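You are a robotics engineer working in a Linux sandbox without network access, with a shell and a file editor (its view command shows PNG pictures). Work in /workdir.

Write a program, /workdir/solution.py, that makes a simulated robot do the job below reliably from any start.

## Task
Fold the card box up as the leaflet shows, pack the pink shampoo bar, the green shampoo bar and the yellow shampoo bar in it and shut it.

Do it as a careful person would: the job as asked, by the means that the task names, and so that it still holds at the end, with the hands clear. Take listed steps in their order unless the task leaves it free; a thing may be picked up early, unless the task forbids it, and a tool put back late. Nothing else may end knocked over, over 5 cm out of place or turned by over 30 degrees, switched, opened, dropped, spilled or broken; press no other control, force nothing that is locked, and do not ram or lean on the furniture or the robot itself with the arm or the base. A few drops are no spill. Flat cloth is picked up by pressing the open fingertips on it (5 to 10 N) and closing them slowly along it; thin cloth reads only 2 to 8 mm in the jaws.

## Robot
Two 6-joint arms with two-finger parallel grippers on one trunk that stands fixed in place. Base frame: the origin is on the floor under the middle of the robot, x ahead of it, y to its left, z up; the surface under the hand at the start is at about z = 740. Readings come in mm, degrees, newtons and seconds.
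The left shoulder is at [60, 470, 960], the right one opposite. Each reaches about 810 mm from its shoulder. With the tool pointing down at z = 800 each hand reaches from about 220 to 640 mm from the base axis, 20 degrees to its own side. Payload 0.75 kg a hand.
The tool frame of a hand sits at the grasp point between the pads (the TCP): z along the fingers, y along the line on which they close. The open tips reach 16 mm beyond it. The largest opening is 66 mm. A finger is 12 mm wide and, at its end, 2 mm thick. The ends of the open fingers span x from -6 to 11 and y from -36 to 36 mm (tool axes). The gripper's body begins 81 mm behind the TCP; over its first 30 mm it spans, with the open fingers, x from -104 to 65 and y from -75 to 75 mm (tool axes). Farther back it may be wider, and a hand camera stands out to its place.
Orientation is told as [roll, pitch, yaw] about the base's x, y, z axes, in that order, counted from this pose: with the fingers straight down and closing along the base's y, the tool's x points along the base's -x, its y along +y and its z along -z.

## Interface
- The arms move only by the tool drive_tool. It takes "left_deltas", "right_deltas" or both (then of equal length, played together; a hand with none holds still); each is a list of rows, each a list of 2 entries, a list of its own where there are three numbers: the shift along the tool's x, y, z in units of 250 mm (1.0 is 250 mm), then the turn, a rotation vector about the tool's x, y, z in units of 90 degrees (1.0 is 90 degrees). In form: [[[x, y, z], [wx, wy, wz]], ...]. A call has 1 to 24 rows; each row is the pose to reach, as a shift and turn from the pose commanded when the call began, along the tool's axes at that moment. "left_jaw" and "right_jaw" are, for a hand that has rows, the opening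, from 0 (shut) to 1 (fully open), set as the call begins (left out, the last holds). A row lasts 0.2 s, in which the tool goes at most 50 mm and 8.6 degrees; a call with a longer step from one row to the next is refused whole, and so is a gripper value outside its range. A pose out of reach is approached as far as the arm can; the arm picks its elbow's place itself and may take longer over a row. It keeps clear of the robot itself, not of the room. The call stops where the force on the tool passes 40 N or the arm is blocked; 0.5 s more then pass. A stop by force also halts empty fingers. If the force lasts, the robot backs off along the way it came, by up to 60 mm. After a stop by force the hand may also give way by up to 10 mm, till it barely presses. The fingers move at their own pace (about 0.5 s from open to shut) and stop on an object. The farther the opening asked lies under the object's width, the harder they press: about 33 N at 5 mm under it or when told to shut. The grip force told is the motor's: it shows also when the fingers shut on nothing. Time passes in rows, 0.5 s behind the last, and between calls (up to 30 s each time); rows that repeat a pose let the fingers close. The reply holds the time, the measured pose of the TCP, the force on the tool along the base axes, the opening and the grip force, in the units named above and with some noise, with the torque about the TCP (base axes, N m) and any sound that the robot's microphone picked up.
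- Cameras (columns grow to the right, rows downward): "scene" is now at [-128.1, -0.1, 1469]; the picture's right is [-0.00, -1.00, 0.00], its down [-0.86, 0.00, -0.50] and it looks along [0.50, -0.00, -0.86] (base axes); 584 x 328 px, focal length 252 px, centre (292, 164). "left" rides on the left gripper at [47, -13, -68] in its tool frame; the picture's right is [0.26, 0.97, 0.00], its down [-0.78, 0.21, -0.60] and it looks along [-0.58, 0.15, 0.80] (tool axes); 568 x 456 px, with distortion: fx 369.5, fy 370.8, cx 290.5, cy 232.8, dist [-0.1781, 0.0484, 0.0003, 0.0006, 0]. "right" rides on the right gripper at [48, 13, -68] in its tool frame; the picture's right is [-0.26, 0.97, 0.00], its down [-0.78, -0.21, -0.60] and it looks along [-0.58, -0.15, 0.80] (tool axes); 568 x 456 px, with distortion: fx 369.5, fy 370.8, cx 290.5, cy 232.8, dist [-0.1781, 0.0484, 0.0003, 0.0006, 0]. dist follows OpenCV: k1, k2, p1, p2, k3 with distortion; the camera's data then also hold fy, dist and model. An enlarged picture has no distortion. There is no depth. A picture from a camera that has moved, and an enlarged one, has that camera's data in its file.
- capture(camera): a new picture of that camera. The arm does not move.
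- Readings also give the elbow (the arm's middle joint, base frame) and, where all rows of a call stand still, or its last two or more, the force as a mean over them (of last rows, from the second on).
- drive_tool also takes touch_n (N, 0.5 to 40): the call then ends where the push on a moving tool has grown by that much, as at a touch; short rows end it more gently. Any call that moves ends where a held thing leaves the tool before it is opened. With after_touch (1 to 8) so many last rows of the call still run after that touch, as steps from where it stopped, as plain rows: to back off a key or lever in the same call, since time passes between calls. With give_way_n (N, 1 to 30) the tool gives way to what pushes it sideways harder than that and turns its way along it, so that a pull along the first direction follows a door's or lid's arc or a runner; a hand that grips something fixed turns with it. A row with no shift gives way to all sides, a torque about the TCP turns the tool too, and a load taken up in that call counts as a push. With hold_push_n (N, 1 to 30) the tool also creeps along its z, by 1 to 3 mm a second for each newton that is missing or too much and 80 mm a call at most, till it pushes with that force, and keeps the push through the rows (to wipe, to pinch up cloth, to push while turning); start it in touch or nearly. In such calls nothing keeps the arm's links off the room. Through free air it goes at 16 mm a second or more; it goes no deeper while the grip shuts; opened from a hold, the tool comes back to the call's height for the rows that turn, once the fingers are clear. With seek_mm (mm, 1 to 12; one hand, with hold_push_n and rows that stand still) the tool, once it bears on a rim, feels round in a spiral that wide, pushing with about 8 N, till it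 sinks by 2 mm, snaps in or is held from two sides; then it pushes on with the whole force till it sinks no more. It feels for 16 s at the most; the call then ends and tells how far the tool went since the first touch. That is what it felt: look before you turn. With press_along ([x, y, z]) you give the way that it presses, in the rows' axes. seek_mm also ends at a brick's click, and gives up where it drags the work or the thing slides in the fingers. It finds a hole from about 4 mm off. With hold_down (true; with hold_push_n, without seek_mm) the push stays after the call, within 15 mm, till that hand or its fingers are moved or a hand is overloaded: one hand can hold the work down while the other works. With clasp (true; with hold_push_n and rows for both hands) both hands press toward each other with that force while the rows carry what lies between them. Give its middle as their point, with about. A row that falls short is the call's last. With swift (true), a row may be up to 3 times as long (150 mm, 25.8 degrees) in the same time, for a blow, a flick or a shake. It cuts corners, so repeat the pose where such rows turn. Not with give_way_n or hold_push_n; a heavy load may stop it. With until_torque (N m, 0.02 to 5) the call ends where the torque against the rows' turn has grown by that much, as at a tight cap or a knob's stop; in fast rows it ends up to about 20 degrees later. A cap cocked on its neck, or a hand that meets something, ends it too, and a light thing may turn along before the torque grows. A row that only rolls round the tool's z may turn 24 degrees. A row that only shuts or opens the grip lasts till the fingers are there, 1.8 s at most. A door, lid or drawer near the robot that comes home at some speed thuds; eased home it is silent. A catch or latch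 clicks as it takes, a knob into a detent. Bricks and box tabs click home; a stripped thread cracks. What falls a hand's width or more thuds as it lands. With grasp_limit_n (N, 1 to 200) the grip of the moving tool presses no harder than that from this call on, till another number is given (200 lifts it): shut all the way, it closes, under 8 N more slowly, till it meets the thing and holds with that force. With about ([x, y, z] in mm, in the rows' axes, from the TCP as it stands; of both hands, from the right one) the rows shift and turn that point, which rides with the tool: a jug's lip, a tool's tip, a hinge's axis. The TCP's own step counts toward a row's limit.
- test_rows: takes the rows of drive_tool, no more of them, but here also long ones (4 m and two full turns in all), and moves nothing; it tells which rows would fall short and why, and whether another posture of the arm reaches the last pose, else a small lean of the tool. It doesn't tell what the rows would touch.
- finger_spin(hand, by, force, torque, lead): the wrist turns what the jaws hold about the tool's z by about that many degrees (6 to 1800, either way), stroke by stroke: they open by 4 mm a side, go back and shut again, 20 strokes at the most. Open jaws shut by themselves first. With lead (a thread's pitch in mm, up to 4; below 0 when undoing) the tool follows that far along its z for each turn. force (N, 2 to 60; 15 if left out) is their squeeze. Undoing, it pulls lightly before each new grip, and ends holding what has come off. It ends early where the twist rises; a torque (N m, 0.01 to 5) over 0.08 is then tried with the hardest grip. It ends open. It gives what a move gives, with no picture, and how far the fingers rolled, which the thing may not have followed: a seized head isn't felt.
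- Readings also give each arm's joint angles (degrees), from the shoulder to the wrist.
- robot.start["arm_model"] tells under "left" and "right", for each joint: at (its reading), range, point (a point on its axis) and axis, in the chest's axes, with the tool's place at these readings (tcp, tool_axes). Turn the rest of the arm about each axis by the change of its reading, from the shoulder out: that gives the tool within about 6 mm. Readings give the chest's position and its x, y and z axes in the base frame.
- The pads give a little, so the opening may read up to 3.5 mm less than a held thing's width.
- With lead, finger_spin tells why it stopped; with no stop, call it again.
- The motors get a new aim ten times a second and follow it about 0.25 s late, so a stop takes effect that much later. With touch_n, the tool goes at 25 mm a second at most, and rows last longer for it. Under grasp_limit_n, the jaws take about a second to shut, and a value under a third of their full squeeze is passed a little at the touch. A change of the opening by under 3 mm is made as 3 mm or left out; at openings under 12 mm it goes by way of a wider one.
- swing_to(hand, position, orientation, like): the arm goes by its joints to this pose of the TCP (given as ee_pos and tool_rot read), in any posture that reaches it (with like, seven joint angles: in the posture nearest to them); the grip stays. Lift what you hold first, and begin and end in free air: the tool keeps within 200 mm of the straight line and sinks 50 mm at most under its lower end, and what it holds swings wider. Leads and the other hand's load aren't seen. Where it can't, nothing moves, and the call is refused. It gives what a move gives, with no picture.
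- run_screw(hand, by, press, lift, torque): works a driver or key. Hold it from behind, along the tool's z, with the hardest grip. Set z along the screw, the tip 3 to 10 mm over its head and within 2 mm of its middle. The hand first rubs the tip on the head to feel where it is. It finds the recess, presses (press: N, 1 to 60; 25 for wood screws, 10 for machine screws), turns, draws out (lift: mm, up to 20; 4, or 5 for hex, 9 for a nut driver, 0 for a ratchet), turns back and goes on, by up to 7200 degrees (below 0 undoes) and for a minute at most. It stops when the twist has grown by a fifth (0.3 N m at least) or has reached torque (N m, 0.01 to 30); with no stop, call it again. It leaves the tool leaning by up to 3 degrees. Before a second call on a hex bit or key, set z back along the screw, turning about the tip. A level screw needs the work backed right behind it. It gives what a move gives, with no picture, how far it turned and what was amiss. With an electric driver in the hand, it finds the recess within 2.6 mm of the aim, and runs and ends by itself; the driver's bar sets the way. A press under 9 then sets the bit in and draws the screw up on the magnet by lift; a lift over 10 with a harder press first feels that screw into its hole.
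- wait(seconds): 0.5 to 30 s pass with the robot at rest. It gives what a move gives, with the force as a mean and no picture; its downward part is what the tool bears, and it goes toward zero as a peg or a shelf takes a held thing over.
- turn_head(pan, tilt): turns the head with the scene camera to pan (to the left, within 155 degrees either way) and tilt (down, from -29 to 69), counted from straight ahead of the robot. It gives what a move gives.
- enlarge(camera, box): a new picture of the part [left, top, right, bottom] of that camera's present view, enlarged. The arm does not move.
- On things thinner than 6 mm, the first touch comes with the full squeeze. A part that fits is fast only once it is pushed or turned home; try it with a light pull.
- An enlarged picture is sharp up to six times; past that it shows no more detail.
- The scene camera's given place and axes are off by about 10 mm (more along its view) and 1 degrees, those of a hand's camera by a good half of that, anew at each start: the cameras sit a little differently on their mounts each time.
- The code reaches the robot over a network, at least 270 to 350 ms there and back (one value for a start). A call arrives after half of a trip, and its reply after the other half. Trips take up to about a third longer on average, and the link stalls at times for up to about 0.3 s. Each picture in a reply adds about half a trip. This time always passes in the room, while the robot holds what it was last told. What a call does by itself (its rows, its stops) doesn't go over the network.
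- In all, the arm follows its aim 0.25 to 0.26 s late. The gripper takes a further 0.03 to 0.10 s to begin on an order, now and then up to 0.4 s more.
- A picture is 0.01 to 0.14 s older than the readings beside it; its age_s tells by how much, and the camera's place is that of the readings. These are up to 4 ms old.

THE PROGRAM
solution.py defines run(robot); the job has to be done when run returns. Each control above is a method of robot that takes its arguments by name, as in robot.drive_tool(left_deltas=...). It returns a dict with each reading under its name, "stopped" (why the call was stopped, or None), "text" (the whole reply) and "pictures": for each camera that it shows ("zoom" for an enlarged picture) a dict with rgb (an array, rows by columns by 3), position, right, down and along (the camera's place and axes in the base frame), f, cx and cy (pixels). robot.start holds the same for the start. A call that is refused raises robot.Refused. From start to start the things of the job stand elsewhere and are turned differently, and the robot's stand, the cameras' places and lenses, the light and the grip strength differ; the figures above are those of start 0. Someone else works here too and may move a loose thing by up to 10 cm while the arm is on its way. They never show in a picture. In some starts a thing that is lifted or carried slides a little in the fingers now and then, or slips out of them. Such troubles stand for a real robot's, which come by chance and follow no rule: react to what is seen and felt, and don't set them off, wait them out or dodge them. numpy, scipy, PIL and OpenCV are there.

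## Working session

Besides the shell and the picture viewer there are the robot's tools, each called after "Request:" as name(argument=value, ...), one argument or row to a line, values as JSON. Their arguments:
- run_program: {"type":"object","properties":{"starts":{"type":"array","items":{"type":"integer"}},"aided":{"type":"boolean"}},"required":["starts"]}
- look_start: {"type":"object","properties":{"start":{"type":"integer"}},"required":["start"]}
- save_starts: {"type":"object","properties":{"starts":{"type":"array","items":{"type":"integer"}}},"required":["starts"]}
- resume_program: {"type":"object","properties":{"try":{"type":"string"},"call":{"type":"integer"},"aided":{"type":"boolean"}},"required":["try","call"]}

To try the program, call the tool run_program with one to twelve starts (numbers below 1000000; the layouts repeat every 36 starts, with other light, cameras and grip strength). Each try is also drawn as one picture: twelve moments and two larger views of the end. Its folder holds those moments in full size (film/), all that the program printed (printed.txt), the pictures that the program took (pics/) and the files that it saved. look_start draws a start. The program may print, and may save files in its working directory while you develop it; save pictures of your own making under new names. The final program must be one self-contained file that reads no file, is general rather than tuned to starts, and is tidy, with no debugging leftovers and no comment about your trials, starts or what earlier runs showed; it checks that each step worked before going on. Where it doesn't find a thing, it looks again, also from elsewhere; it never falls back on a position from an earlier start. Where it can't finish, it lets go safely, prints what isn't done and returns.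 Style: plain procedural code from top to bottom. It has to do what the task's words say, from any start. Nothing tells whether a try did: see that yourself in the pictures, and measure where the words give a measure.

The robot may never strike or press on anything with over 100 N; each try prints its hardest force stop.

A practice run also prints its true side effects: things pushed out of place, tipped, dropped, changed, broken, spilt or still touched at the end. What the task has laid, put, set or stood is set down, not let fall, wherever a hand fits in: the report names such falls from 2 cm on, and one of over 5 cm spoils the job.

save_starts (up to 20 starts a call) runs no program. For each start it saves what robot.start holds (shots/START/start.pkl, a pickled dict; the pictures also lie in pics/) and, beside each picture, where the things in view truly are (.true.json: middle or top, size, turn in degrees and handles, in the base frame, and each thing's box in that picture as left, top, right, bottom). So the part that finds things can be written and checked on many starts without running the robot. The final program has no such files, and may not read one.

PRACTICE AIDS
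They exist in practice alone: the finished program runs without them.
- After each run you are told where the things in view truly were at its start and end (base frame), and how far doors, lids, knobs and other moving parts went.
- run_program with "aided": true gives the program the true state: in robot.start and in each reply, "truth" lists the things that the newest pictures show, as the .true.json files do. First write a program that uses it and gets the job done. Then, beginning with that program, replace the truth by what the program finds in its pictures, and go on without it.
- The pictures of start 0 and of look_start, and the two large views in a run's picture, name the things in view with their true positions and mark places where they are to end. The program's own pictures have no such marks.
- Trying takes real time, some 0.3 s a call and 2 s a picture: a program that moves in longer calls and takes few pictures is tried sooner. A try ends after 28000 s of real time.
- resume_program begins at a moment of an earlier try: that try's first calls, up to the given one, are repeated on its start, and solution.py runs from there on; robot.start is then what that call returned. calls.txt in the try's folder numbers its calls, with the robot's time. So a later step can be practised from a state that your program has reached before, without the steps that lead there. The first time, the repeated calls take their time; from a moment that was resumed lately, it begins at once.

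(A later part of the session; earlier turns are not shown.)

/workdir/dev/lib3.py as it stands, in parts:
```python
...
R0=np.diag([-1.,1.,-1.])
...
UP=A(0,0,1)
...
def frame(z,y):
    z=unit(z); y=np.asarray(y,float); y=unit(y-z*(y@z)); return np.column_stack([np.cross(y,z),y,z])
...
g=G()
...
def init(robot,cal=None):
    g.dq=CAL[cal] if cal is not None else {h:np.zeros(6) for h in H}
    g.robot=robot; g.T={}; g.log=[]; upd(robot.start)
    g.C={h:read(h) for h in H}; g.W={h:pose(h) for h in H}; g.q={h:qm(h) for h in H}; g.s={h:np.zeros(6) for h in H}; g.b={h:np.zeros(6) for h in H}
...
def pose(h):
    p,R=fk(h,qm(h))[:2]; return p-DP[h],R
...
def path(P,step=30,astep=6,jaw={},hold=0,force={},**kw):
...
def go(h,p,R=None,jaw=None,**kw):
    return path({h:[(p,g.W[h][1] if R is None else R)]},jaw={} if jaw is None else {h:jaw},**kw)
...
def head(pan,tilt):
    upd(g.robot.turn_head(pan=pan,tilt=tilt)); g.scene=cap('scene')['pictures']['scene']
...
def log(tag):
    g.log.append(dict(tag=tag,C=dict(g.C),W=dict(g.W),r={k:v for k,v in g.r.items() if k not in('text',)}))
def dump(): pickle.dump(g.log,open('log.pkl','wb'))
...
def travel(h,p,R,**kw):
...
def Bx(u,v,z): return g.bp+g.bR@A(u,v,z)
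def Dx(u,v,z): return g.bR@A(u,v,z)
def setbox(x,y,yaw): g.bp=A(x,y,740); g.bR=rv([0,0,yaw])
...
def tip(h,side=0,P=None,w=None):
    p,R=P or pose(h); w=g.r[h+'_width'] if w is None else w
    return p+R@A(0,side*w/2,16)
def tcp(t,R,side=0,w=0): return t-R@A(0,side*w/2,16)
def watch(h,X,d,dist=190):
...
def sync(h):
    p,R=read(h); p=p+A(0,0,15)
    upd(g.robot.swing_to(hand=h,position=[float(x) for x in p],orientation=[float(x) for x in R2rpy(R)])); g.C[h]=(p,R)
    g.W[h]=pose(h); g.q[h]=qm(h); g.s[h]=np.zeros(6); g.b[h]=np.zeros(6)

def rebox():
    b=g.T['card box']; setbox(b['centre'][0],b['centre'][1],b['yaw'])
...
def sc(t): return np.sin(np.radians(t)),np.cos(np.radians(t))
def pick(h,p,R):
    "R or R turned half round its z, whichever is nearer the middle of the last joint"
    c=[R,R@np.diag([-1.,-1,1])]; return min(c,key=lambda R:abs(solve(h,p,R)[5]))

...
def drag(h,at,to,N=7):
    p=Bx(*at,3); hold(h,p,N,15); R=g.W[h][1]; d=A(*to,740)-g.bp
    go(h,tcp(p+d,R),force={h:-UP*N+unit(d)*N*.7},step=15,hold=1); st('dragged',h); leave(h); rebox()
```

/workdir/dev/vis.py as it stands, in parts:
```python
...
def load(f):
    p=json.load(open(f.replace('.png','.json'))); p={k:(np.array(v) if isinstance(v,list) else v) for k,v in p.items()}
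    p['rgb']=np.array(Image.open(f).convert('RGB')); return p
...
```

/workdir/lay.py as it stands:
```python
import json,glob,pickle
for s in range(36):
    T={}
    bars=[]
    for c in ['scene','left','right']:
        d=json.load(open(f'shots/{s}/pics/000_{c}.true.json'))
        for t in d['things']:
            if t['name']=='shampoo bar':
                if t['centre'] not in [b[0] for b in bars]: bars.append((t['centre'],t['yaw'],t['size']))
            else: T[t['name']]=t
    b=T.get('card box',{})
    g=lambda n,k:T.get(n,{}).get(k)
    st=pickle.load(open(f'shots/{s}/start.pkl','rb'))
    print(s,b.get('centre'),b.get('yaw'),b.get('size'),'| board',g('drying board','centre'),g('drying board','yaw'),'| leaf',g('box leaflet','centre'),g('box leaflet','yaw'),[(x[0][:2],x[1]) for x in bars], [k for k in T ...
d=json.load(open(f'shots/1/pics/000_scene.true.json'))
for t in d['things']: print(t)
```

```bash
cd /workdir && cat dev/lib3.py
```

```text
import numpy as np, json, warnings, pickle
from scipy.spatial.transform import Rotation as Rot
warnings.simplefilter('ignore')
np.set_printoptions(precision=1,suppress=True,linewidth=200)
R0=np.diag([-1.,1.,-1.])
A=lambda *v: np.array(v,float)
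UP=A(0,0,1)
def rpy2R(r): return Rot.from_euler('xyz',r,degrees=True).as_matrix()@R0
def R2rpy(R): return Rot.from_matrix(R@R0).as_euler('xyz',degrees=True)
def rv(v): return Rot.from_rotvec(np.radians(v)).as_matrix()
def logR(R): return np.degrees(Rot.from_matrix(R).as_rotvec())
def unit(v): v=np.asarray(v,float); return v/np.linalg.norm(v)
def frame(z,y):
    z=unit(z); y=np.asarray(y,float); y=unit(y-z*(y@z)); return np.column_stack([np.cross(y,z),y,z])
def _rot(a,t):
    K=np.array([[0,-a[2],a[1]],[a[2],0,-a[0]],[-a[1],a[0],0.]]); return np.eye(3)+np.sin(t)*K+(1-np.cos(t))*K@K
def fk(h,q):
    s=1 if h=='left' else -1
    ax=[[0,0,-s],[0,1,0],[0,1,0],[-s,0,0],[0,1,0],[-s,0,0]]
    off=[[60,470*s,960],[0,0,0],[59.55,0,300],[0,0,0],[300,0,0],[0,0,0]]
    R=np.eye(3); p=np.zeros(3); P=[];Z=[]
    for i in range(6):
        p=p+R@off[i]; P.append(p); Z.append(R@ax[i])
        R=R@_rot(ax[i],np.radians(q[i]-(90 if i==2 else 0)))
    return p+R[:,0]*199.7,R@np.array([[0,0,1.],[0,1,0],[-1,0,0]]),np.array(P),np.array(Z)
def ik(h,p,R,q):
    q=np.array(q,float)
    for _ in range(25):
        a,Ra,P,Z=fk(h,q); e=np.r_[p-a,200*np.radians(logR(R@Ra.T))]
        if np.abs(e).max()<0.02: break
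        J=np.vstack([np.cross(Z,a-P).T,200*Z.T]); q+=np.degrees(np.linalg.solve(J.T@J+25*np.eye(6),J.T@e))
    return q
FRIC=A(.22,.75,.55,.25,.22,.3)
def sag(h,q):
    p,R,P,Z=fk(h,q); lev=lambda x,j:(np.cross(x-P[j],-UP)@Z[j])/1000*9.81
    hand=p-R[:,2]*110-R[:,0]*15
    return A(0,.16*(lev(P[2],1)*.9+lev(P[4],1)*.45+lev(hand,1)*.65),.2*(lev(P[4],2)*.45+lev(hand,2)*.65),.9*.65*lev(hand,3),.08*.65*lev(hand,4),0)
class G: pass
g=G()
H=('left','right')
CAL={8:{'left':A(-.25,-.19,.03,1.55,-.25,1.71),'right':A(-1.7,-1.3,1.45,4.25,-.17,1.8)}}
def init(robot,cal=None):
    g.dq=CAL[cal] if cal is not None else {h:np.zeros(6) for h in H}
    g.robot=robot; g.T={}; g.log=[]; upd(robot.start)
    g.C={h:read(h) for h in H}; g.W={h:pose(h) for h in H}; g.q={h:qm(h) for h in H}; g.s={h:np.zeros(6) for h in H}; g.b={h:np.zeros(6) for h in H}
def upd(r):
    g.r={**getattr(g,'r',{}),'truth':None,**r}
    for t in r.get('truth') or []: g.T[t['name'].replace('card box ','')]=t
    return r
def read(h): return np.array(g.r[h+'_ee_pos'],float), rpy2R(g.r[h+'_tool_rot'])
def qm(h): return ik(h,*read(h),np.delete(g.r[h+'_joint angles'],2))+g.dq[h]
DP={'left':A(0,0,-.4),'right':A(0,0,2.8)}
def pose(h):
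    p,R=fk(h,qm(h))[:2]; return p-DP[h],R
def swing(h,p,R,**k):
    p=np.array(p,float); c=p+A(0,0,7)
    upd(g.robot.swing_to(hand=h,position=[float(x) for x in c],orientation=[float(x) for x in R2rpy(R)],**k)); g.C[h]=(c,R)
    g.W[h]=pose(h); g.q[h]=qm(h); g.s[h]=np.zeros(6); g.b[h]=np.zeros(6)
    return go(h,p,R)
def show(h,tag=''):
    r=g.r; p,R=pose(h)
    print(tag,h[0],'t',r['t'],'p',p.round(1),'e',(p-g.W[h][0]).round(1),logR(R@g.W[h][1].T).round(1),'F',np.round(r[h+'_contact_force']),'w',r[h+'_width'],(r['stopped'] or '')[:80])
def interp(a,b,step,astep):
    w=logR(b[1]@a[1].T); n=int(np.ceil(max(np.linalg.norm(b[0]-a[0])/step,np.linalg.norm(w)/astep,1e-6)))
    return [(a[0]+(b[0]-a[0])*k/n,rv(w*k/n)@a[1]) for k in range(1,n+1)]
KP=A(80,200,240,55,110,20)
def ff(h,q,F):
    p,R,P,Z=fk(h,q); return np.degrees(np.cross(Z,(p+16*R[:,2]-P)/1000)@F/KP)
def path(P,step=30,astep=6,jaw={},hold=0,force={},**kw):
    rows={}
    for h,W in P.items():
        c=g.W[h]; rows[h]=[]; q=g.q[h]; s=g.s[h]; last=g.C[h]
        for w in W:
            f=w[2] if len(w)>2 else force.get(h); w=(np.array(w[0],float),w[1])
            for x in interp(c,w,step,astep):
                q2=solve(h,x[0]+DP[h],x[1]); assert margin(q2)>0,('reach',h,x[0],q2)
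                if q2[4]<12 or abs(q2[3]-q[3])>60: q2=ik(h,x[0]+DP[h],x[1],q)
                s=np.clip(s+(q2-q)/0.25,-1,1); q=q2
                cm=fk(h,q-g.dq[h]-sag(h,q)+FRIC*s+g.b[h]+(ff(h,q,f) if f is not None else 0))[:2]
                for y in interp(last,cm,48,8.4): rows[h].append((y,x,q,s))
                last=cm
            c=w
    n=max(len(r) for r in rows.values())+hold
    for h in rows: rows[h]+=[rows[h][-1]]*(n-len(rows[h]))
    for i in range(0,n,24):
        a={}
        for h in rows:
            p,R=g.C[h]
            a[h+'_deltas']=[[(R.T@(y[0][0]-p)/250).tolist(),(logR(R.T@y[0][1])/90).tolist()] for y in rows[h][i:i+24]]
            if h in jaw: a[h+'_jaw']=float(np.clip(jaw[h]/66,0,1))
        upd(g.robot.drive_tool(**a,**kw))
        for h in rows: g.C[h],g.W[h],g.q[h],g.s[h]=rows[h][i:i+24][-1]
        g.log.append(dict(C=dict(g.C),W=dict(g.W),force=force,r={k:v for k,v in g.r.items() if k not in('text','pictures')}))
        if g.r['stopped']:
            print('STOP',g.r['stopped'])
            for h in rows: g.C[h]=read(h); g.W[h]=pose(h); g.q[h]=qm(h); g.s[h]=np.zeros(6)
            break
    return g.r
def go(h,p,R=None,jaw=None,**kw):
    return path({h:[(p,g.W[h][1] if R is None else R)]},jaw={} if jaw is None else {h:jaw},**kw)
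def by(h,d,**kw): return go(h,g.W[h][0]+d,**kw)
def grip(h,w,n=3,**kw): return path({h:[g.W[h]]},jaw={h:w},hold=n-1,**kw)
def trim(h):
    g.b[h]=g.b[h]+0.8*(g.q[h]-qm(h)); return go(h,*g.W[h])
def land(h,step=4,mx=60,press=0):
    "down until the tool lags; returns z read at contact"
    e0=pose(h)[0][2]-g.W[h][0][2]
    for k in range(int(mx/step)):
        by(h,A(0,0,-step)); e=pose(h)[0][2]-g.W[h][0][2]
        if k==0: e0=min(max(e0,e),2)
        if e-e0>2.5: break
    z=pose(h)[0][2]; p=g.W[h][0].copy(); p[2]=z-e0-press; go(h,p); return z
def cap(c): return upd(g.robot.capture(camera=c))
def zoom(X,half=260):
    p=g.scene; d=np.array(X,float)-p['position']; z=d@p['along']; u=p['f']*(d@p['right'])/z+p['cx']; v=p['f']*(d@p['down'])/z+p['cy']; w=p['f']*half/z
    return upd(g.robot.enlarge(camera='scene',box=[int(u-w),int(v-w*.56),int(u+w),int(v+w*.56)]))
def head(pan,tilt):
    upd(g.robot.turn_head(pan=pan,tilt=tilt)); g.scene=cap('scene')['pictures']['scene']
def ang(tag=''):
    T={t['name'].replace('card box ',''):t for t in g.r.get('truth') or []}
    b=T.get('card box',{})
    print(tag,'   box',b.get('centre'),b.get('yaw'),b.get('tilt'),{n:t['now'] for n,t in T.items() if abs(t.get('now',0))>0.4})
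def B(u,v,z):
    b=g.T['card box']; return A(b['centre'][0],b['centre'][1],740+z)+rv([0,0,b['yaw']])@A(u,v,0)
def D(u,v,z): return rv([0,0,g.T['card box']['yaw']])@A(u,v,z)
def lean(d,t,ysign=1):
    "tool pointing down and along horizontal d by t deg; y (times ysign) in that plane, pointing up/ahead"
    d=unit(d); t=np.radians(t)
    return frame(d*np.sin(t)-UP*np.cos(t),ysign*(d*np.cos(t)+UP*np.sin(t)))
def log(tag):
    g.log.append(dict(tag=tag,C=dict(g.C),W=dict(g.W),r={k:v for k,v in g.r.items() if k not in('text',)}))
def dump(): pickle.dump(g.log,open('log.pkl','wb'))
QLO=A(-175,-104,2,-175,-105,-175); QHI=A(175,70,178,175,126,175)
def solve(h,p,R):
    "closed form, wrist bent down; None if out of reach"
    s=1 if h=='left' else -1
    w=np.asarray(p,float)-R[:,2]*199.7-A(60,470*s,960); r=np.hypot(w[0],w[1]); d=np.hypot(r,w[2]); a=np.hypot(59.55,300)
    if d>a+300-0.5 or d<60: return None
    q1=-s*np.degrees(np.arctan2(w[1],w[0]))
    up=np.degrees(np.arctan2(w[2],r)+np.arccos((a*a+d*d-9e4)/(2*a*d))); dn=np.degrees(np.arctan2(w[2],r)-np.arccos((9e4+d*d-a*a)/(600*d)))
    q2=90-up-11.227; q3=90-dn-q2
    M=(_rot([0,0,-s],np.radians(q1))@_rot([0,1,0],np.radians(-dn))).T@R@np.array([[0,0,-1.],[0,1,0],[1,0,0]])
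    e=Rot.from_matrix(M).as_euler('XYX',degrees=True)
    return A(q1,q2,q3,-s*e[0],e[1],-s*e[2])
def margin(q): return -99 if q is None else min((q-QLO).min(),(QHI-q).min())
def travel(h,p,R,**kw):
    p=np.array(p,float)
    q1=solve(h,p+DP[h],R); assert margin(q1)>0,('travel',h,p,q1)
    q0=g.q[h]; n=int(np.abs(q1-q0).max()/3)+1
    W=[fk(h,q0+(q1-q0)*k/n)[:2] for k in range(n+1)]
    zmin=min(W[0][0][2],W[-1][0][2])
    W=[(A(a[0],a[1],max(a[2],zmin))-DP[h],b) for a,b in W]
    K=[W[0]]
    for i in range(1,n+1):
        if i==n or np.linalg.norm(W[i+1][0]-K[-1][0])>38 or np.linalg.norm(logR(W[i+1][1]@K[-1][1].T))>7.2: K.append(W[i])
    return path({h:K[1:]},step=40,astep=7.5,**kw)
CAMP={'left':np.array([47.,-13,-68]),'right':np.array([48.,13,-68])}
def _camR(s):
    M=np.array([[s*0.26,0.97,0],[-0.78,s*0.21,-0.60],[-0.58,s*0.15,0.80]]).T
    u,_,v=np.linalg.svd(M); return u@v
CAMR={'left':_camR(1),'right':_camR(-1)}

def Bx(u,v,z): return g.bp+g.bR@A(u,v,z)
def Dx(u,v,z): return g.bR@A(u,v,z)
def setbox(x,y,yaw): g.bp=A(x,y,740); g.bR=rv([0,0,yaw])
def inbox(p): return g.bR.T@(p-g.bp)
def tip(h,side=0,P=None,w=None):
    p,R=P or pose(h); w=g.r[h+'_width'] if w is None else w
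    return p+R@A(0,side*w/2,16)
def tcp(t,R,side=0,w=0): return t-R@A(0,side*w/2,16)
def watch(h,X,d,dist=190):
    "point the hand camera at X from direction d (unit, from X to camera)"
    best=None; al=-unit(d)
    for a in range(0,360,15):
        Rc=frame(al,rv(al*a)@np.cross(al,A(.3,.2,1))); R=Rc@CAMR[h].T; p=X-al*dist-R@CAMP[h]; q=solve(h,p,R)
        if margin(q)<6 or q[4]<10 or (R[:,0]*A(0,0,1)).sum()>0.6 or (p+16*R[:,2])[2]<765: continue
        sc=Rc[2,1]+abs(q[3])/400
        if best is None or sc<best[0]: best=(sc,p,R)
    travel(h,best[1]+A(0,0,60),best[2]); go(h,best[1])

def sync(h):
    p,R=read(h); p=p+A(0,0,15)
    upd(g.robot.swing_to(hand=h,position=[float(x) for x in p],orientation=[float(x) for x in R2rpy(R)])); g.C[h]=(p,R)
    g.W[h]=pose(h); g.q[h]=qm(h); g.s[h]=np.zeros(6); g.b[h]=np.zeros(6)

def rebox():
    b=g.T['card box']; setbox(b['centre'][0],b['centre'][1],b['yaw'])
def st(tag,h,*names):
    b=g.T['card box']
    print(tag,'w%.1f f%.0f'%(g.r[h+'_width'],g.r[h+'_finger_force']),inbox(tip(h,1)),inbox(tip(h,-1)),'F',np.round(g.r[h+'_contact_force']),b['centre'],b['yaw'],b['tilt'],[g.T[n]['now'] for n in names])
def sc(t): return np.sin(np.radians(t)),np.cos(np.radians(t))
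def pick(h,p,R):
    "R or R turned half round its z, whichever is nearer the middle of the last joint"
    c=[R,R@np.diag([-1.,-1,1])]; return min(c,key=lambda R:abs(solve(h,p,R)[5]))

SH={'left':A(60,470,0),'right':A(60,-470,0)}
def out(h,p): return unit((p-SH[h])*A(1,1,0))
def hold(h,p,N=15,t=45,az=0):
    for t in range(t,0,-2):
        R=lean(rv([0,0,az])@out(h,p),t); q=solve(h,tcp(p,R),R)
        if q is not None and q[4]>15 and abs(q[3])<80: break
    R=pick(h,tcp(p,R),R)
    travel(h,tcp(p+UP*60,R),R,jaw={h:0}); go(h,tcp(p+UP*6,R)); go(h,tcp(p,R),force={h:-UP*N},hold=1)
def leave(h,up=70): go(h,pose(h)[0]+UP*up)
def drag(h,at,to,N=7):
    p=Bx(*at,3); hold(h,p,N,15); R=g.W[h][1]; d=A(*to,740)-g.bp
    go(h,tcp(p+d,R),force={h:-UP*N+unit(d)*N*.7},step=15,hold=1); st('dragged',h); leave(h); rebox()
```

```bash
cd /workdir && cat dev/p.py dev/e12.py dev/e13.py res.py
```

```text
def now(n): return g.T[n]['now']
def rep(tag,h,*names):
    b=g.T['card box']
    print('%-8s w%.1f f%.0f'%(tag,g.r[h+'_width'],g.r[h+'_finger_force']),inbox(tip(h,1)),inbox(tip(h,-1)),'F',np.round(g.r[h+'_contact_force']),b['centre'][:2],b['yaw'],b['tilt'],[now(n) for n in names])
def width(h): return g.r[h+'_width']
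class Crease:
    def __init__(s,h,o,n):
        s.h=h; s.o=Bx(*o,0); s.n=Dx(*n,0); R=pick(h,s.o+UP*30,frame(-UP,s.n)); s.s=1 if R[:,1]@s.n>0 else -1
    def R(s,t): return frame(s.n*sc(t)[0]-UP*sc(t)[1],s.s*s.n)
    def X(s,x,z): return s.o+s.n*x+UP*z
    def inner(s,x,z,t,w): return tcp(s.X(x,z),s.R(t),-s.s,w),s.R(t)
    def outer(s,x,z,t,w): return tcp(s.X(x,z),s.R(t),s.s,w),s.R(t)
    def state(s):
        R=pose(s.h)[1]; a=tip(s.h,-s.s)-s.o; b=tip(s.h,s.s)-s.o
        return np.round([a@s.n,a[2],b@s.n,b[2],np.degrees(np.arctan2(R[:,2]@s.n,-R[2,2]))],1)
    def rep(s,tag,*names):
        b=g.T['card box']
        print('%-7s w%.1f f%.0f'%(tag,width(s.h),g.r[s.h+'_finger_force']),s.state(),'F',np.round(g.r[s.h+'_contact_force']),b['centre'][:2],b['yaw'],b['tilt'],[now(n) for n in names])
def peel(h,o,n,L,names,N=16,top=42,lim=8):
    rebox(); c=Crease(h,o,n); d=60-L; F={h:-UP*N}; F1={h:-UP*10}
    travel(h,*c.outer(L+6,75,-7,66),jaw={h:66}); go(h,*c.outer(L+6,6,-7,66),hold=1)
    go(h,*c.outer(L+6,0,-7,66),force=F1,hold=2); a=c.state(); c.rep('outer',*names)
    go(h,*c.inner(-d,3,2,66),force=F1,hold=2,astep=3); b=c.state(); c.rep('inner',*names)
    t0=np.degrees(np.arcsin((a[3]-b[1])/66))-(a[4]+7+b[4]-2)/2; z=b[1]; assert z<8
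    for k in range(4):
        go(h,*c.inner(-d,z,t0-.15,66),force={h:-UP*14},hold=2,astep=4); c.rep('both',*names)
        go(h,*c.inner(-d,z,t0-.15,61),jaw=0,hold=8,force={h:-UP*14},grasp_limit_n=lim); c.rep('close',*names); w0=width(h)
        for t in (15,28,top):
            go(h,*c.inner(-d,z,t,width(h)-1),force=F,astep=1.5); c.rep('t%d'%t,*names)
            if g.r[h+'_finger_force']<2 or width(h)<w0-3-t*.25: break
        else: break
        go(h,*c.inner(-d,z,t,66),jaw=66,force={h:-UP*10},hold=1)
    let(c,d,t,names)
def let(c,d,t,names):
    h=c.h; go(h,*c.inner(-d,4,t,66),jaw=66,grasp_limit_n=200,hold=1,force={h:-UP*8},step=15); c.rep('open',*names)
    path({h:[c.inner(-d,30,t,66),c.inner(-d,65,0,66)]}); c.rep('free',*names)
def fold(h,o,n,L,th,names,top=160,beta=32,wait=0):
    rebox(); c=Crease(h,o,n); s,co=sc(th); sb,cb=sc(beta)
    K=A(L*co+1.5*s,1.5+L*s-1.5*co); dep=min(17,(K[1]-4-4*sb)/cb); O=K+dep*A(-sb,-cb)+4*A(cb,-sb); w=26
    def arc(a,r,off=0): s,co=sc(a); return r*co+off*s,1.5+r*s-off*co
    def push(a,f,k): s,co=sc(a); return c.n*(-f*co-k*s)+UP*(-f*s+k*co)
    travel(h,*c.outer(O[0]+45*sb,O[1]+45*cb+15,-beta,w),jaw={h:w}); go(h,*c.outer(O[0]+20*sb,O[1]+20*cb,-beta,w),hold=1); go(h,*c.outer(*O,-beta,w),hold=1,step=10); c.rep('round',*names)
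    r=L-dep-1
    go(h,*c.outer(*O,-beta,w),jaw=0,grasp_limit_n=10,hold=4); c.rep('touch',*names)
    go(h,*c.outer(*arc(90-beta,r),-beta,0),step=4,hold=1); c.rep('align',*names)
    grip(h,0,2,grasp_limit_n=200); c.rep('hard',*names)
    path({h:[(*c.outer(*arc(a,r),a-90,0),push(a,3,(a-th)*.02)) for a in np.linspace(90-beta,125,12)]},hold=1); c.rep('125',*names)
    for w in (20,40,66):
        go(h,*c.outer(*arc(125,r,1.5),25,w),jaw=w,force={h:push(125,2,4)}); c.rep('w%d'%w,*names)
    path({h:[(*c.outer(*arc(a,r+2,2),25-(a-125)*.4,66),push(a,1,4+(a-125)*.13)) for a in np.linspace(125,top,8)]},hold=1); c.rep('top',*names)
    if wait: upd(g.robot.wait(seconds=wait)); c.rep('waited',*names)
    cap('left')
    path({h:[c.outer(*arc(a,r+2,3),5,66) for a in np.linspace(top-15,65,6)]+[c.outer(22,65,5,66)]}); c.rep('free',*names)
def run(robot):
    init(robot,8); setbox(400.3,9.2,171.6)
    try:
        sync('left'); sync('right')
        travel('left',[330,400,1000],R0)
        head(-15,55)
        drag('right',(0,20),(352,-260))
        watch('left',Bx(0,0,10),Dx(0,-1,.5),450)
        h='right'
        for sg,nm in ((-1,'left side'),(1,'right side')):
            if sg>0: rebox(); drag('right',(0,0),(420,-250))
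            peel(h,(sg*96.5,0),(sg,0),45,[nm])
            if now(nm)>8 and g.T['card box']['tilt']<1: fold(h,(sg*96.5,0),(sg,0),45,now(nm),[nm],wait=15 if sg>0 else 0)
            else: break
    finally: dump()
def run(robot):
    resume(robot); h='right'; names=['left side']
    try:
        c=Crease(h,(-96.5,38),(-1,0))
        def arc(a,r,off=0): s,co=sc(a); return r*co+off*s,1.5+r*s-off*co
        def push(a,f,k): s,co=sc(a); return c.n*(-f*co-k*s)+UP*(-f*s+k*co)
        c.rep('start',*names)
        upd(robot.wait(seconds=20)); c.rep('waited',*names)
        def free():
            path({h:[c.outer(*arc(a,32,3),-5,66) for a in np.linspace(135,55,6)]},hold=1); c.rep('free',*names)
        free()
        for k in (10,16,22):
            path({h:[(*c.outer(*arc(a,32,2),-5,66),push(a,0,max(0,(a-80)/95*k))) for a in np.linspace(70,175,14)]},hold=2); c.rep('k%d'%k,*names)
            free()
    finally: dump()
import sys,pickle,os,re
# res.py run call : writes dev/c0.py with the commanded poses after that call
run,call=sys.argv[1],int(sys.argv[2])
T={int(l.split()[0]):float(l.split()[1]) for l in open(f'runs/{run}/calls.txt') if l.split() and l.split()[0].isdigit()}
L=[a for a in pickle.load(open(f'runs/{run}/log.pkl','rb')) if a['r']['t']<=T[call]+.06]
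a=L[-1]; print(T[call],a['r']['t'])
open('dev/c0.py','w').write('C0=%r\ndef resume(robot,cal=8):\n    init(robot,cal); g.C.update(pickle.loads(C0)); head_=cap("scene"); g.scene=head_["pictures"]["scene"]; rebox()\n'%pickle.dumps(a['C']))
```

```bash
cd /workdir && cat runs/034_start8/printed.txt | tail -40; python3 - <<'E'
import pickle
L=pickle.load(open('runs/034_start8/log.pkl','rb'))
for a in L:
    T={t['name'].replace('card box ',''):t for t in a['r'].get('truth') or []}
    print(a['r']['t'],{n:t['now'] for n,t in T.items() if abs(t.get('now',0))>0.4})
E
ls runs/034_start8 runs/034_start8/film runs/034_start8/pics | head -60; ls start0 start0/pics
```

```text
start   w65.8 f0 [-88.3  24.1 -22.9  18.8  -4.7] F [ 1. -3. 19.] [348.0, -145.0] 167.0 0 [142.6]
waited  w66.0 f0 [-92.   18.2 -26.5  12.5  -5. ] F [ 3. -1. 14.] [348.0, -145.0] 167.0 0 [158.2]
free    w66.0 f0 [-45.3  31.6  20.4  25.6  -5.2] F [-7. -4.  2.] [348.0, -145.0] 167.0 0 [94.1]
k10     w65.1 f0 [-95.6  18.5 -30.7  12.8  -5. ] F [-3. -5. 29.] [348.0, -145.0] 167.0 0 [160.8]
free    w66.0 f0 [-45.2  31.4  20.5  25.7  -5. ] F [-7. -5.  2.] [348.0, -145.0] 167.0 0 [95.1]
k16     w65.1 f0 [-97.   18.5 -32.1  12.9  -5. ] F [-6. -7. 35.] [348.0, -146.0] 167.0 0 [161.5]
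free    w66.0 f0 [-45.3  32.5  20.5  27.   -4.8] F [-7. -4.  2.] [348.0, -146.0] 167.0 0 [95.7]
STOP stopped in row 15 (right hand): the force on the tool passed its limit at 47 N (the readings are from after the stop); the commanded pose is now the measured one
k22     w65.8 f0 [-100.3   21.4  -34.7   15.4   -5.2] F [-3. -4.  6.] [348.0, -146.0] 167.0 0 [159.2]
free    w66.0 f0 [-41.1  39.1  24.7  34.2  -4.3] F [-7. -5.  1.] [348.0, -146.0] 167.0 0 [96.0]
95.6 {'left side': 94.1, 'left back ear': -38.1, 'left front ear': -38.1}
99.7 {'left side': 160.8, 'left back ear': -78.2, 'left front ear': -78.2}
102.1 {'left side': 95.1, 'left back ear': -41.2, 'left front ear': -41.2}
106.1 {'left side': 161.5, 'left back ear': -78.9, 'left front ear': -78.8}
108.5 {'left side': 95.7, 'left back ear': -42.9, 'left front ear': -42.9}
112.4 {'left side': 159.2, 'left back ear': -76.2, 'left front ear': -76.2}
114.6 {'left side': 96.0, 'left back ear': -43.4, 'left front ear': -43.3}
runs/034_start8:
calls.txt
film
film.png
log.pkl
pics
printed.txt
solution.py

runs/034_start8/film:
00_0s.png
01_12s.png
02_19s.png
03_31s.png
04_43s.png
05_50s.png
06_62s.png
07_67s.png
08_72s.png
09_100s.png
10_106s.png
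11_115s.png

runs/034_start8/pics:
050_scene.json
050_scene.png
start0:
pics

start0/pics:
000_left.json
000_left.png
000_right.json
000_right.png
000_scene.json
000_scene.png
```

View /workdir/start0/pics/000_scene.png

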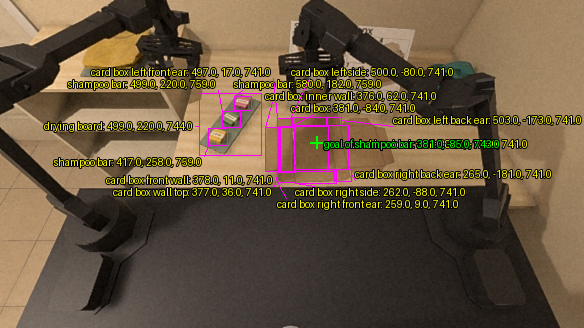

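```bash
cd /workdir
python3 lay.py | head -40; python3 - <<'E'
import json
T=json.load(open('shots/8/pics/000_scene.true.json')) if False else None
import glob
f=sorted(glob.glob('shots/8/**/*scene*.true.json',recursive=True))[0]
for t in json.load(open(f)): print({k:v for k,v in t.items() if k not in('box',)})
E
```

```text
0 [381.0, -84.0, 741.0] -178.0 [193.0, 143.0, 3.0] | board [499.0, 220.0, 744.0] 65.0 | leaf None None [([580.0, 182.0], 71.0), ([499.0, 220.0], 57.0), ([417.0, 258.0], 68.0)] [] [-0.1, -0.0, 960.1] [60.0, 470.0, 0.0] [-1.281e+02 -1.000e-01  1.469e+03]
1 [337.0, -182.0, 741.0] 177.0 [193.0, 143.0, 3.0] | board [411.0, 175.0, 744.0] 148.0 | leaf [628.0, -239.0, 873.0] -97.0 [([459.0, 251.0], 154.0), ([411.0, 175.0], 140.0), ([363.0, 98.0], 151.0)] [] [-0.1, 0.0, 960.0] [60.0, 470.0, 0.0] [-119.7    2.8 1491.3]
2 [352.0, -143.0, 741.0] -175.0 [193.0, 143.0, 3.0] | board [431.0, 192.0, 744.0] 26.0 | leaf None None [([470.0, 111.0], 32.0), ([431.0, 192.0], 18.0), ([391.0, 273.0], 29.0)] [] [-0.0, -0.2, 960.1] [60.0, 470.0, 0.0] [-131.2   36.9 1487.5]
3 [372.0, -110.0, 741.0] 154.0 [193.0, 143.0, 3.0] | board None None | leaf None None [([390.0, 241.0], -105.0), ([474.0, 209.0], -119.0), ([558.0, 176.0], -108.0)] [] [0.0, 0.2, 960.0] [60.0, 470.0, 0.0] [-125.1  -25.4 1489.3]
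4 [409.0, -84.0, 741.0] -158.0 [193.0, 143.0, 3.0] | board None None | leaf None None [([429.0, 245.0], -92.0), ([518.0, 232.0], -106.0), ([607.0, 220.0], -95.0)] [] [-0.0, -0.0, 960.0] [60.0, 470.0, 0.0] [-133.9   26.8 1480.1]
5 [345.0, -258.0, 741.0] -147.0 [193.0, 143.0, 3.0] | board [428.0, 122.0, 744.0] -68.0 | leaf None None [([344.0, 89.0], -62.0), ([428.0, 122.0], -76.0), ([511.0, 155.0], -65.0)] [] [0.0, 0.0, 959.9] [60.0, 470.0, 0.0] [-136.7  -21.7 1475.9]
6 [305.0, -66.0, 741.0] 146.0 [193.0, 143.0, 3.0] | board [440.0, 285.0, 744.0] -104.0 | leaf None None [([352.0, 307.0], -98.0), ([440.0, 285.0], -112.0), ([527.0, 263.0], -101.0)] [] [-0.1, 0.0, 960.1] [60.0, 470.0, 0.0] [-126.2    7.6 1483.7]
7 [339.0, -206.0, 741.0] 160.0 [193.0, 143.0, 3.0] | board [561.0, 153.0, 744.0] -1.0 | leaf None None [([560.0, 63.0], 5.0), ([561.0, 153.0], -9.0), ([562.0, 243.0], 2.0)] [] [-0.1, -0.0, 960.2] [60.0, 470.0, 0.0] [-145.8  -26.  1469.8]
8 [400.0, 9.0, 741.0] 172.0 [193.0, 143.0, 3.0] | board [386.0, 325.0, 744.0] -108.0 | leaf None None [([300.0, 353.0], -102.0), ([386.0, 325.0], -116.0), ([471.0, 297.0], -105.0)] [] [0.0, -0.1, 960.1] [60.0, 470.0, 0.0] [-151.9   38.3 1470.4]
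9 [318.0, -173.0, 741.0] 176.0 [193.0, 143.0, 3.0] | board [420.0, 193.0, 744.0] -11.0 | leaf None None [([404.0, 105.0], -5.0), ([420.0, 193.0], -19.0), ([437.0, 281.0], -8.0)] [] [-0.1, 0.2, 960.0] [60.0, 470.0, 0.0] [-119.   -16.4 1494.6]
10 [337.0, -142.0, 741.0] -168.0 [193.0, 143.0, 3.0] | board [482.0, 256.0, 744.0] -154.0 | leaf None None [([442.0, 337.0], -148.0), ([482.0, 256.0], -162.0), ([522.0, 176.0], -151.0)] [] [0.1, -0.1, 960.1] [60.0, 470.0, 0.0] [-121.2  -14.6 1490.9]
11 [411.0, -40.0, 741.0] -161.0 [193.0, 143.0, 3.0] | board [448.0, 248.0, 744.0] 115.0 | leaf None None [([530.0, 286.0], 121.0), ([448.0, 248.0], 107.0), ([366.0, 210.0], 118.0)] [] [0.1, -0.0, 960.1] [60.0, 470.0, 0.0] [-119.8   23.4 1486.4]
12 [361.0, -182.0, 741.0] -24.0 [193.0, 143.0, 3.0] | board [436.0, 215.0, 744.0] 100.0 | leaf None None [([525.0, 230.0], 106.0), ([436.0, 215.0], 92.0), ([347.0, 200.0], 103.0)] [] [-0.2, -0.2, 960.0] [60.0, 470.0, 0.0] [-127.7   20.6 1484.6]
13 [353.0, -141.0, 741.0] 150.0 [193.0, 143.0, 3.0] | board [495.0, 212.0, 744.0] 114.0 | leaf None None [([577.0, 248.0], 120.0), ([495.0, 212.0], 106.0), ([413.0, 175.0], 117.0)] [] [0.0, -0.2, 960.2] [60.0, 470.0, 0.0] [-114.5  -10.  1500. ]
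14 [378.0, -183.0, 741.0] 167.0 [193.0, 143.0, 3.0] | board [502.0, 161.0, 744.0] 112.0 | leaf None None [([586.0, 194.0], 118.0), ([502.0, 161.0], 104.0), ([418.0, 128.0], 115.0)] [] [-0.1, -0.1, 960.0] [60.0, 470.0, 0.0] [-122.2  -21.2 1491.5]
15 [452.0, -86.0, 741.0] -150.0 [193.0, 143.0, 3.0] | board [467.0, 179.0, 744.0] -86.0 | leaf None None [([377.0, 173.0], -80.0), ([467.0, 179.0], -94.0), ([556.0, 186.0], -83.0)] [] [0.0, -0.2, 960.0] [60.0, 470.0, 0.0] [-129.7  -11.2 1480.3]
16 [399.0, -133.0, 741.0] 168.0 [193.0, 143.0, 3.0] | board [431.0, 208.0, 744.0] 5.0 | leaf None None [([439.0, 118.0], 11.0), ([431.0, 208.0], -3.0), ([424.0, 297.0], 8.0)] [] [0.0, -0.1, 959.9] [60.0, 470.0, 0.0] [-128.3  -22.6 1484.5]
17 [323.0, -81.0, 741.0] 10.0 [193.0, 143.0, 3.0] | board [519.0, 272.0, 744.0] 114.0 | leaf None None [([601.0, 309.0], 120.0), ([519.0, 272.0], 106.0), ([437.0, 236.0], 117.0)] [] [0.1, 0.1, 959.9] [60.0, 470.0, 0.0] [-125.6  -11.3 1484.9]
18 [357.0, -114.0, 741.0] 166.0 [193.0, 143.0, 3.0] | board None None | leaf None None [([574.0, 184.0], 64.0), ([497.0, 231.0], 50.0), ([421.0, 279.0], 61.0)] [] [0.1, -0.0, 959.9] [60.0, 470.0, 0.0] [-121.9    9.5 1489.1]
19 [419.0, -299.0, 741.0] 178.0 [193.0, 143.0, 3.0] | board [395.0, 71.0, 744.0] 14.0 | leaf None None [([418.0, -16.0], 20.0), ([395.0, 71.0], 6.0), ([373.0, 159.0], 17.0)] [] [0.1, -0.0, 960.0] [60.0, 470.0, 0.0] [-127.7  -28.7 1487.5]
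20 [332.0, -37.0, 741.0] -141.0 [193.0, 143.0, 3.0] | board [428.0, 394.0, 744.0] -97.0 | leaf None None [([339.0, 404.0], -90.0), ([428.0, 394.0], -104.0), ([517.0, 384.0], -93.0)] [] [-0.1, 0.1, 959.9] [60.0, 470.0, 0.0] [-122.3   -5.7 1488.1]
21 [367.0, -77.0, 741.0] 153.0 [193.0, 143.0, 3.0] | board [501.0, 259.0, 744.0] -64.0 | leaf None None [([421.0, 220.0], -58.0), ([501.0, 259.0], -72.0), ([582.0, 299.0], -61.0)] [] [0.1, -0.0, 960.1] [60.0, 470.0, 0.0] [-119.8   14.1 1492.9]
22 [275.0, -122.0, 741.0] 177.0 [193.0, 143.0, 3.0] | board [422.0, 199.0, 744.0] 11.0 | leaf [640.0, -146.0, 873.0] -87.0 [([440.0, 111.0], 17.0), ([422.0, 199.0], 3.0), ([404.0, 287.0], 14.0)] [] [0.2, 0.0, 960.0] [60.0, 470.0, 0.0] [-124.5   24.2 1489.6]
23 [339.0, -200.0, 741.0] 158.0 [193.0, 143.0, 3.0] | board [414.0, 165.0, 744.0] -83.0 | leaf [661.0, -166.0, 873.0] -97.0 [([324.0, 155.0], -77.0), ([414.0, 165.0], -91.0), ([503.0, 175.0], -80.0)] [] [0.0, -0.1, 960.1] [60.0, 470.0, 0.0] [-125.3  -21.1 1487.5]
24 [344.0, -198.0, 741.0] -179.0 [193.0, 143.0, 3.0] | board [436.0, 225.0, 744.0] -67.0 | leaf None None [([353.0, 190.0], -61.0), ([436.0, 225.0], -75.0), ([519.0, 261.0], -64.0)] [] [-0.0, 0.1, 960.0] [60.0, 470.0, 0.0] [-143.2  -23.9 1471.1]
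25 [290.0, -9.0, 741.0] 164.0 [193.0, 143.0, 3.0] | board [525.0, 255.0, 744.0] 73.0 | leaf None None [([611.0, 228.0], 79.0), ([525.0, 255.0], 65.0), ([439.0, 281.0], 76.0)] [] [0.2, 0.0, 960.0] [60.0, 470.0, 0.0] [-132.2   -7.6 1477.5]
26 [374.0, -177.0, 741.0] -20.0 [193.0, 143.0, 3.0] | board [425.0, 279.0, 744.0] -93.0 | leaf None None [([335.0, 283.0], -87.0), ([425.0, 279.0], -101.0), ([515.0, 274.0], -90.0)] [] [0.3, -0.1, 959.9] [60.0, 470.0, 0.0] [-140.8  -15.1 1470.9]
27 [398.0, -26.0, 741.0] -172.0 [193.0, 143.0, 3.0] | board [340.0, 348.0, 744.0] 178.0 | leaf None None [([343.0, 438.0], -176.0), ([340.0, 348.0], 170.0), ([336.0, 258.0], -179.0)] [] [-0.3, 0.2, 959.9] [60.0, 470.0, 0.0] [-1.1630e+02  3.0000e-01  1.4964e+03]
28 [438.0, -121.0, 741.0] -179.0 [193.0, 143.0, 3.0] | board None None | leaf None None [([568.0, 295.0], 173.0), ([549.0, 207.0], 159.0), ([529.0, 119.0], 170.0)] [] [0.2, 0.1, 960.0] [60.0, 470.0, 0.0] [-121.6  -19.8 1491.8]
29 [387.0, -220.0, 741.0] -166.0 [193.0, 143.0, 3.0] | board [414.0, 156.0, 744.0] 139.0 | leaf None None [([473.0, 224.0], 145.0), ([414.0, 156.0], 131.0), ([355.0, 88.0], 142.0)] [] [0.0, 0.1, 959.8] [60.0, 470.0, 0.0] [-126.1  -11.2 1484.2]
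30 [292.0, -107.0, 741.0] 145.0 [193.0, 143.0, 3.0] | board [516.0, 165.0, 744.0] 118.0 | leaf None None [([596.0, 208.0], 124.0), ([516.0, 165.0], 110.0), ([437.0, 122.0], 121.0)] [] [-0.1, -0.1, 960.0] [60.0, 470.0, 0.0] [-140.5  -17.  1471.6]
31 [314.0, -134.0, 741.0] -178.0 [193.0, 143.0, 3.0] | board None None | leaf [677.0, -230.0, 873.0] -83.0 [([480.0, 88.0], -74.0), ([569.0, 104.0], -88.0), ([657.0, 119.0], -77.0)] [] [-0.1, 0.1, 960.0] [60.0, 470.0, 0.0] [-144.4  -31.7 1472.8]
32 [301.0, -228.0, 741.0] 179.0 [193.0, 143.0, 3.0] | board [445.0, 175.0, 744.0] 17.0 | leaf None None [([471.0, 89.0], 23.0), ([445.0, 175.0], 9.0), ([418.0, 261.0], 20.0)] [] [0.1, 0.2, 960.0] [60.0, 470.0, 0.0] [-145.   -18.8 1468.5]
33 [424.0, -173.0, 741.0] 158.0 [193.0, 143.0, 3.0] | board [548.0, 136.0, 744.0] 96.0 | leaf None None [([638.0, 146.0], 102.0), ([548.0, 136.0], 88.0), ([459.0, 127.0], 99.0)] [] [0.1, 0.1, 959.8] [60.0, 470.0, 0.0] [-119.1   25.8 1497.7]
34 [406.0, -108.0, 741.0] -159.0 [193.0, 143.0, 3.0] | board None None | leaf None None [([525.0, 228.0], 118.0), ([441.0, 194.0], 104.0), ([358.0, 161.0], 115.0)] [] [-0.1, -0.0, 959.8] [60.0, 470.0, 0.0] [-132.     9.2 1477.9]
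35 [316.0, -56.0, 741.0] 160.0 [193.0, 143.0, 3.0] | board [369.0, 282.0, 744.0] -30.0 | leaf None None [([324.0, 204.0], -24.0), ([369.0, 282.0], -38.0), ([414.0, 360.0], -27.0)] [] [0.2, -0.1, 960.0] [60.0, 470.0, 0.0] [-125.4   23.  1488.1]
{'name': 'card box', 'centre': [337.0, -182.0, 741.0], 'size': [193.0, 143.0, 3.0], 'yaw': 177.0, 'tilt': 0, 'foot_top_z': [740.0, 743.0], 'box': [324, 178, 361, 219]}
{'name': 'shampoo bar', 'centre': [459.0, 251.0, 759.0], 'size': [50.0, 50.0, 22.0], 'yaw': 154.0, 'tilt': 0, 'foot_top_z': [748.0, 770.0], 'box': [238, 163, 253, 176]}
{'name': 'card box inside', 'top': [337.0, -184.0, 743.0], 'size': [166.0, 106.0], 'yaw': 177.0}
{'name': 'shampoo bar', 'centre': [411.0, 175.0, 759.0], 'size': [50.0, 50.0, 22.0], 'yaw': 140.0, 'tilt': 0, 'foot_top_z': [748.0, 770.0], 'box': [253, 171, 268, 185]}Traceback (most recent call last):
  File "<stdin>", line 5, in <module>
AttributeError: 'str' object has no attribute 'items'
```

```bash
cd /workdir && cat > dev/q.py <<'E'
def now(n): return g.T[n]['now']
def width(h): return g.r[h+'_width']
def squeeze(h): return g.r[h+'_finger_force']
class Crease:
    def __init__(s,h,o,n,names=(),z=0):
        s.h=h; s.o=Bx(*o,z); s.n=Dx(*n,0); R=pick(h,s.o+UP*30,frame(-UP,s.n)); s.s=1 if R[:,1]@s.n>0 else -1; s.names=names; s.on=(o,n)
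    def R(s,t): return frame(s.n*sc(t)[0]-UP*sc(t)[1],s.s*s.n)
    def X(s,x,z): return s.o+s.n*x+UP*z
    def inner(s,x,z,t,w): return tcp(s.X(x,z),s.R(t),-s.s,w),s.R(t)
    def outer(s,x,z,t,w): return tcp(s.X(x,z),s.R(t),s.s,w),s.R(t)
    def state(s,o=None):
        o=s.o if o is None else o
        R=pose(s.h)[1]; a=tip(s.h,-s.s)-o; b=tip(s.h,s.s)-o
        return np.round([a@s.n,a[2],b@s.n,b[2],np.degrees(np.arctan2(R[:,2]@s.n,-R[2,2]))],1)
    def rep(s,tag):
        b=g.T['card box']
        print('%-6s w%.1f f%.0f'%(tag,width(s.h),squeeze(s.h)),s.state(),'F%.0f'%g.r[s.h+'_contact_force'][2],'%.0f %.0f %.0f'%(*b['centre'][:2],b['yaw']),b['tilt'] or '',[now(n) for n in s.names])
def span(L,d,th,t): return L*sc(th-t)[1]+d*sc(t)[1]-1.5*sc(t)[0]+1.5*sc(th-t)[0]
def follow(L,d,s,t): return t+np.degrees(np.arcsin(min(1,(s+d*sc(t)[0]+1.5*sc(t)[1])/L)))
def peel(c,L,d,N=18,top=42,lim=10):
    h=c.h; F1={h:-UP*10}
    travel(h,*c.outer(66-d,75,-7,66),jaw={h:66}); go(h,*c.outer(66-d,6,-7,66),hold=1)
    go(h,*c.outer(66-d,0,-7,66),force=F1,hold=2); a=c.state()
    go(h,*c.inner(-d,3,2,66),force=F1,hold=2,astep=3); b=c.state()
    t0=np.degrees(np.arcsin((a[3]-b[1])/66))-(a[4]+7+b[4]-2)/2; z=c.z=b[1]; assert z<8; c.t0=t0
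    for k in range(4):
        go(h,*c.inner(-d,z,t0-.15,66),force={h:-UP*15},hold=2,astep=4)
        go(h,*c.inner(-d,z,t0-.15,L+d+1),jaw=0,hold=8,force={h:-UP*16},grasp_limit_n=lim); c.rep('close'); w0=width(h)
        dd=w0-L
        for t in (15,28,top):
            w=span(L,dd,follow(L,dd,1,t),t)
            go(h,*c.inner(-d,z,t,w),force={h:-UP*N},astep=1.5); c.rep('t%d'%t)
            if squeeze(h)<2 or width(h)<w-12: break
        else: break
        go(h,*c.inner(-d,z,t,66),jaw=66,force={h:-UP*10},hold=1)
    go(h,*c.inner(-d,z,22,span(L,dd,follow(L,dd,1,22),22)),force={h:-UP*14},astep=5); c.rep('back')
    go(h,*c.inner(-d,z+3,22,66),jaw=66,hold=1); c.rep('open')
def pump(c,L,d,th0,N=20,top=42,lim=12):
    h=c.h; z=c.z
    path({h:[c.inner(-d+3,z+5,8,66),c.inner(-d,z+4,2,66)]},astep=5,hold=1); go(h,*c.inner(-d,z,1,66),force={h:-UP*16},hold=1); c.rep('anchor')
    w=span(L,d,th0,1)
    go(h,*c.inner(-d,z,1,w),jaw=0,hold=6,force={h:-UP*N},grasp_limit_n=lim); c.rep('close')
    s=L*sc(th0-1)[0]-2
    for t in (14,28,top):
        th=follow(L,d,s,t); go(h,*c.inner(-d,z,t,span(L,d,th,t)),force={h:-UP*N},astep=2.5); c.rep('t%d %d'%(t,th))
def curl(c,d,t,wend,N=22,lim=18):
    h=c.h; w=width(h)
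    while w>wend+1:
        w=max(wend,w-6); go(h,*c.inner(-d,c.z,t,w),jaw=max(0,w-2),force={h:-UP*N},grasp_limit_n=lim,hold=1); c.rep('w%d'%w)
def let(c,d,t):
    h=c.h; w=width(h)
    while w<65:
        w=min(66,w+15); go(h,*c.inner(-d,c.z,t,w),jaw=w,grasp_limit_n=200,force={h:-UP*10})
    c.rep('open')
    path({h:[c.inner(-d,30,t,66),c.inner(-d+8,70,0,66)]}); c.rep('free')
E
cat > dev/e14.py <<'E'
def run(robot):
    init(robot,8); setbox(400.3,9.2,171.6)
    try:
        sync('left'); sync('right')
        travel('left',[330,400,1000],R0)
        head(-15,55)
        drag('right',(0,20),(380,-260))
        watch('left',Bx(0,0,10),Dx(0,-1,.5),450)
        h='right'
        for sg,nm in ((-1,'left side'),(1,'right side')):
            rebox(); c=Crease(h,(sg*96.5,0),(sg,0),[nm,nm.split()[0]+' front ear'])
            peel(c,45,16)
            if now(nm)<10: break
            pump(c,45,21,now(nm))
            curl(c,21,42,20)
            let(c,21,42)
    finally: dump()
E
cat dev/lib3.py dev/q.py dev/e14.py > solution.py
```

```text
(no output)
```

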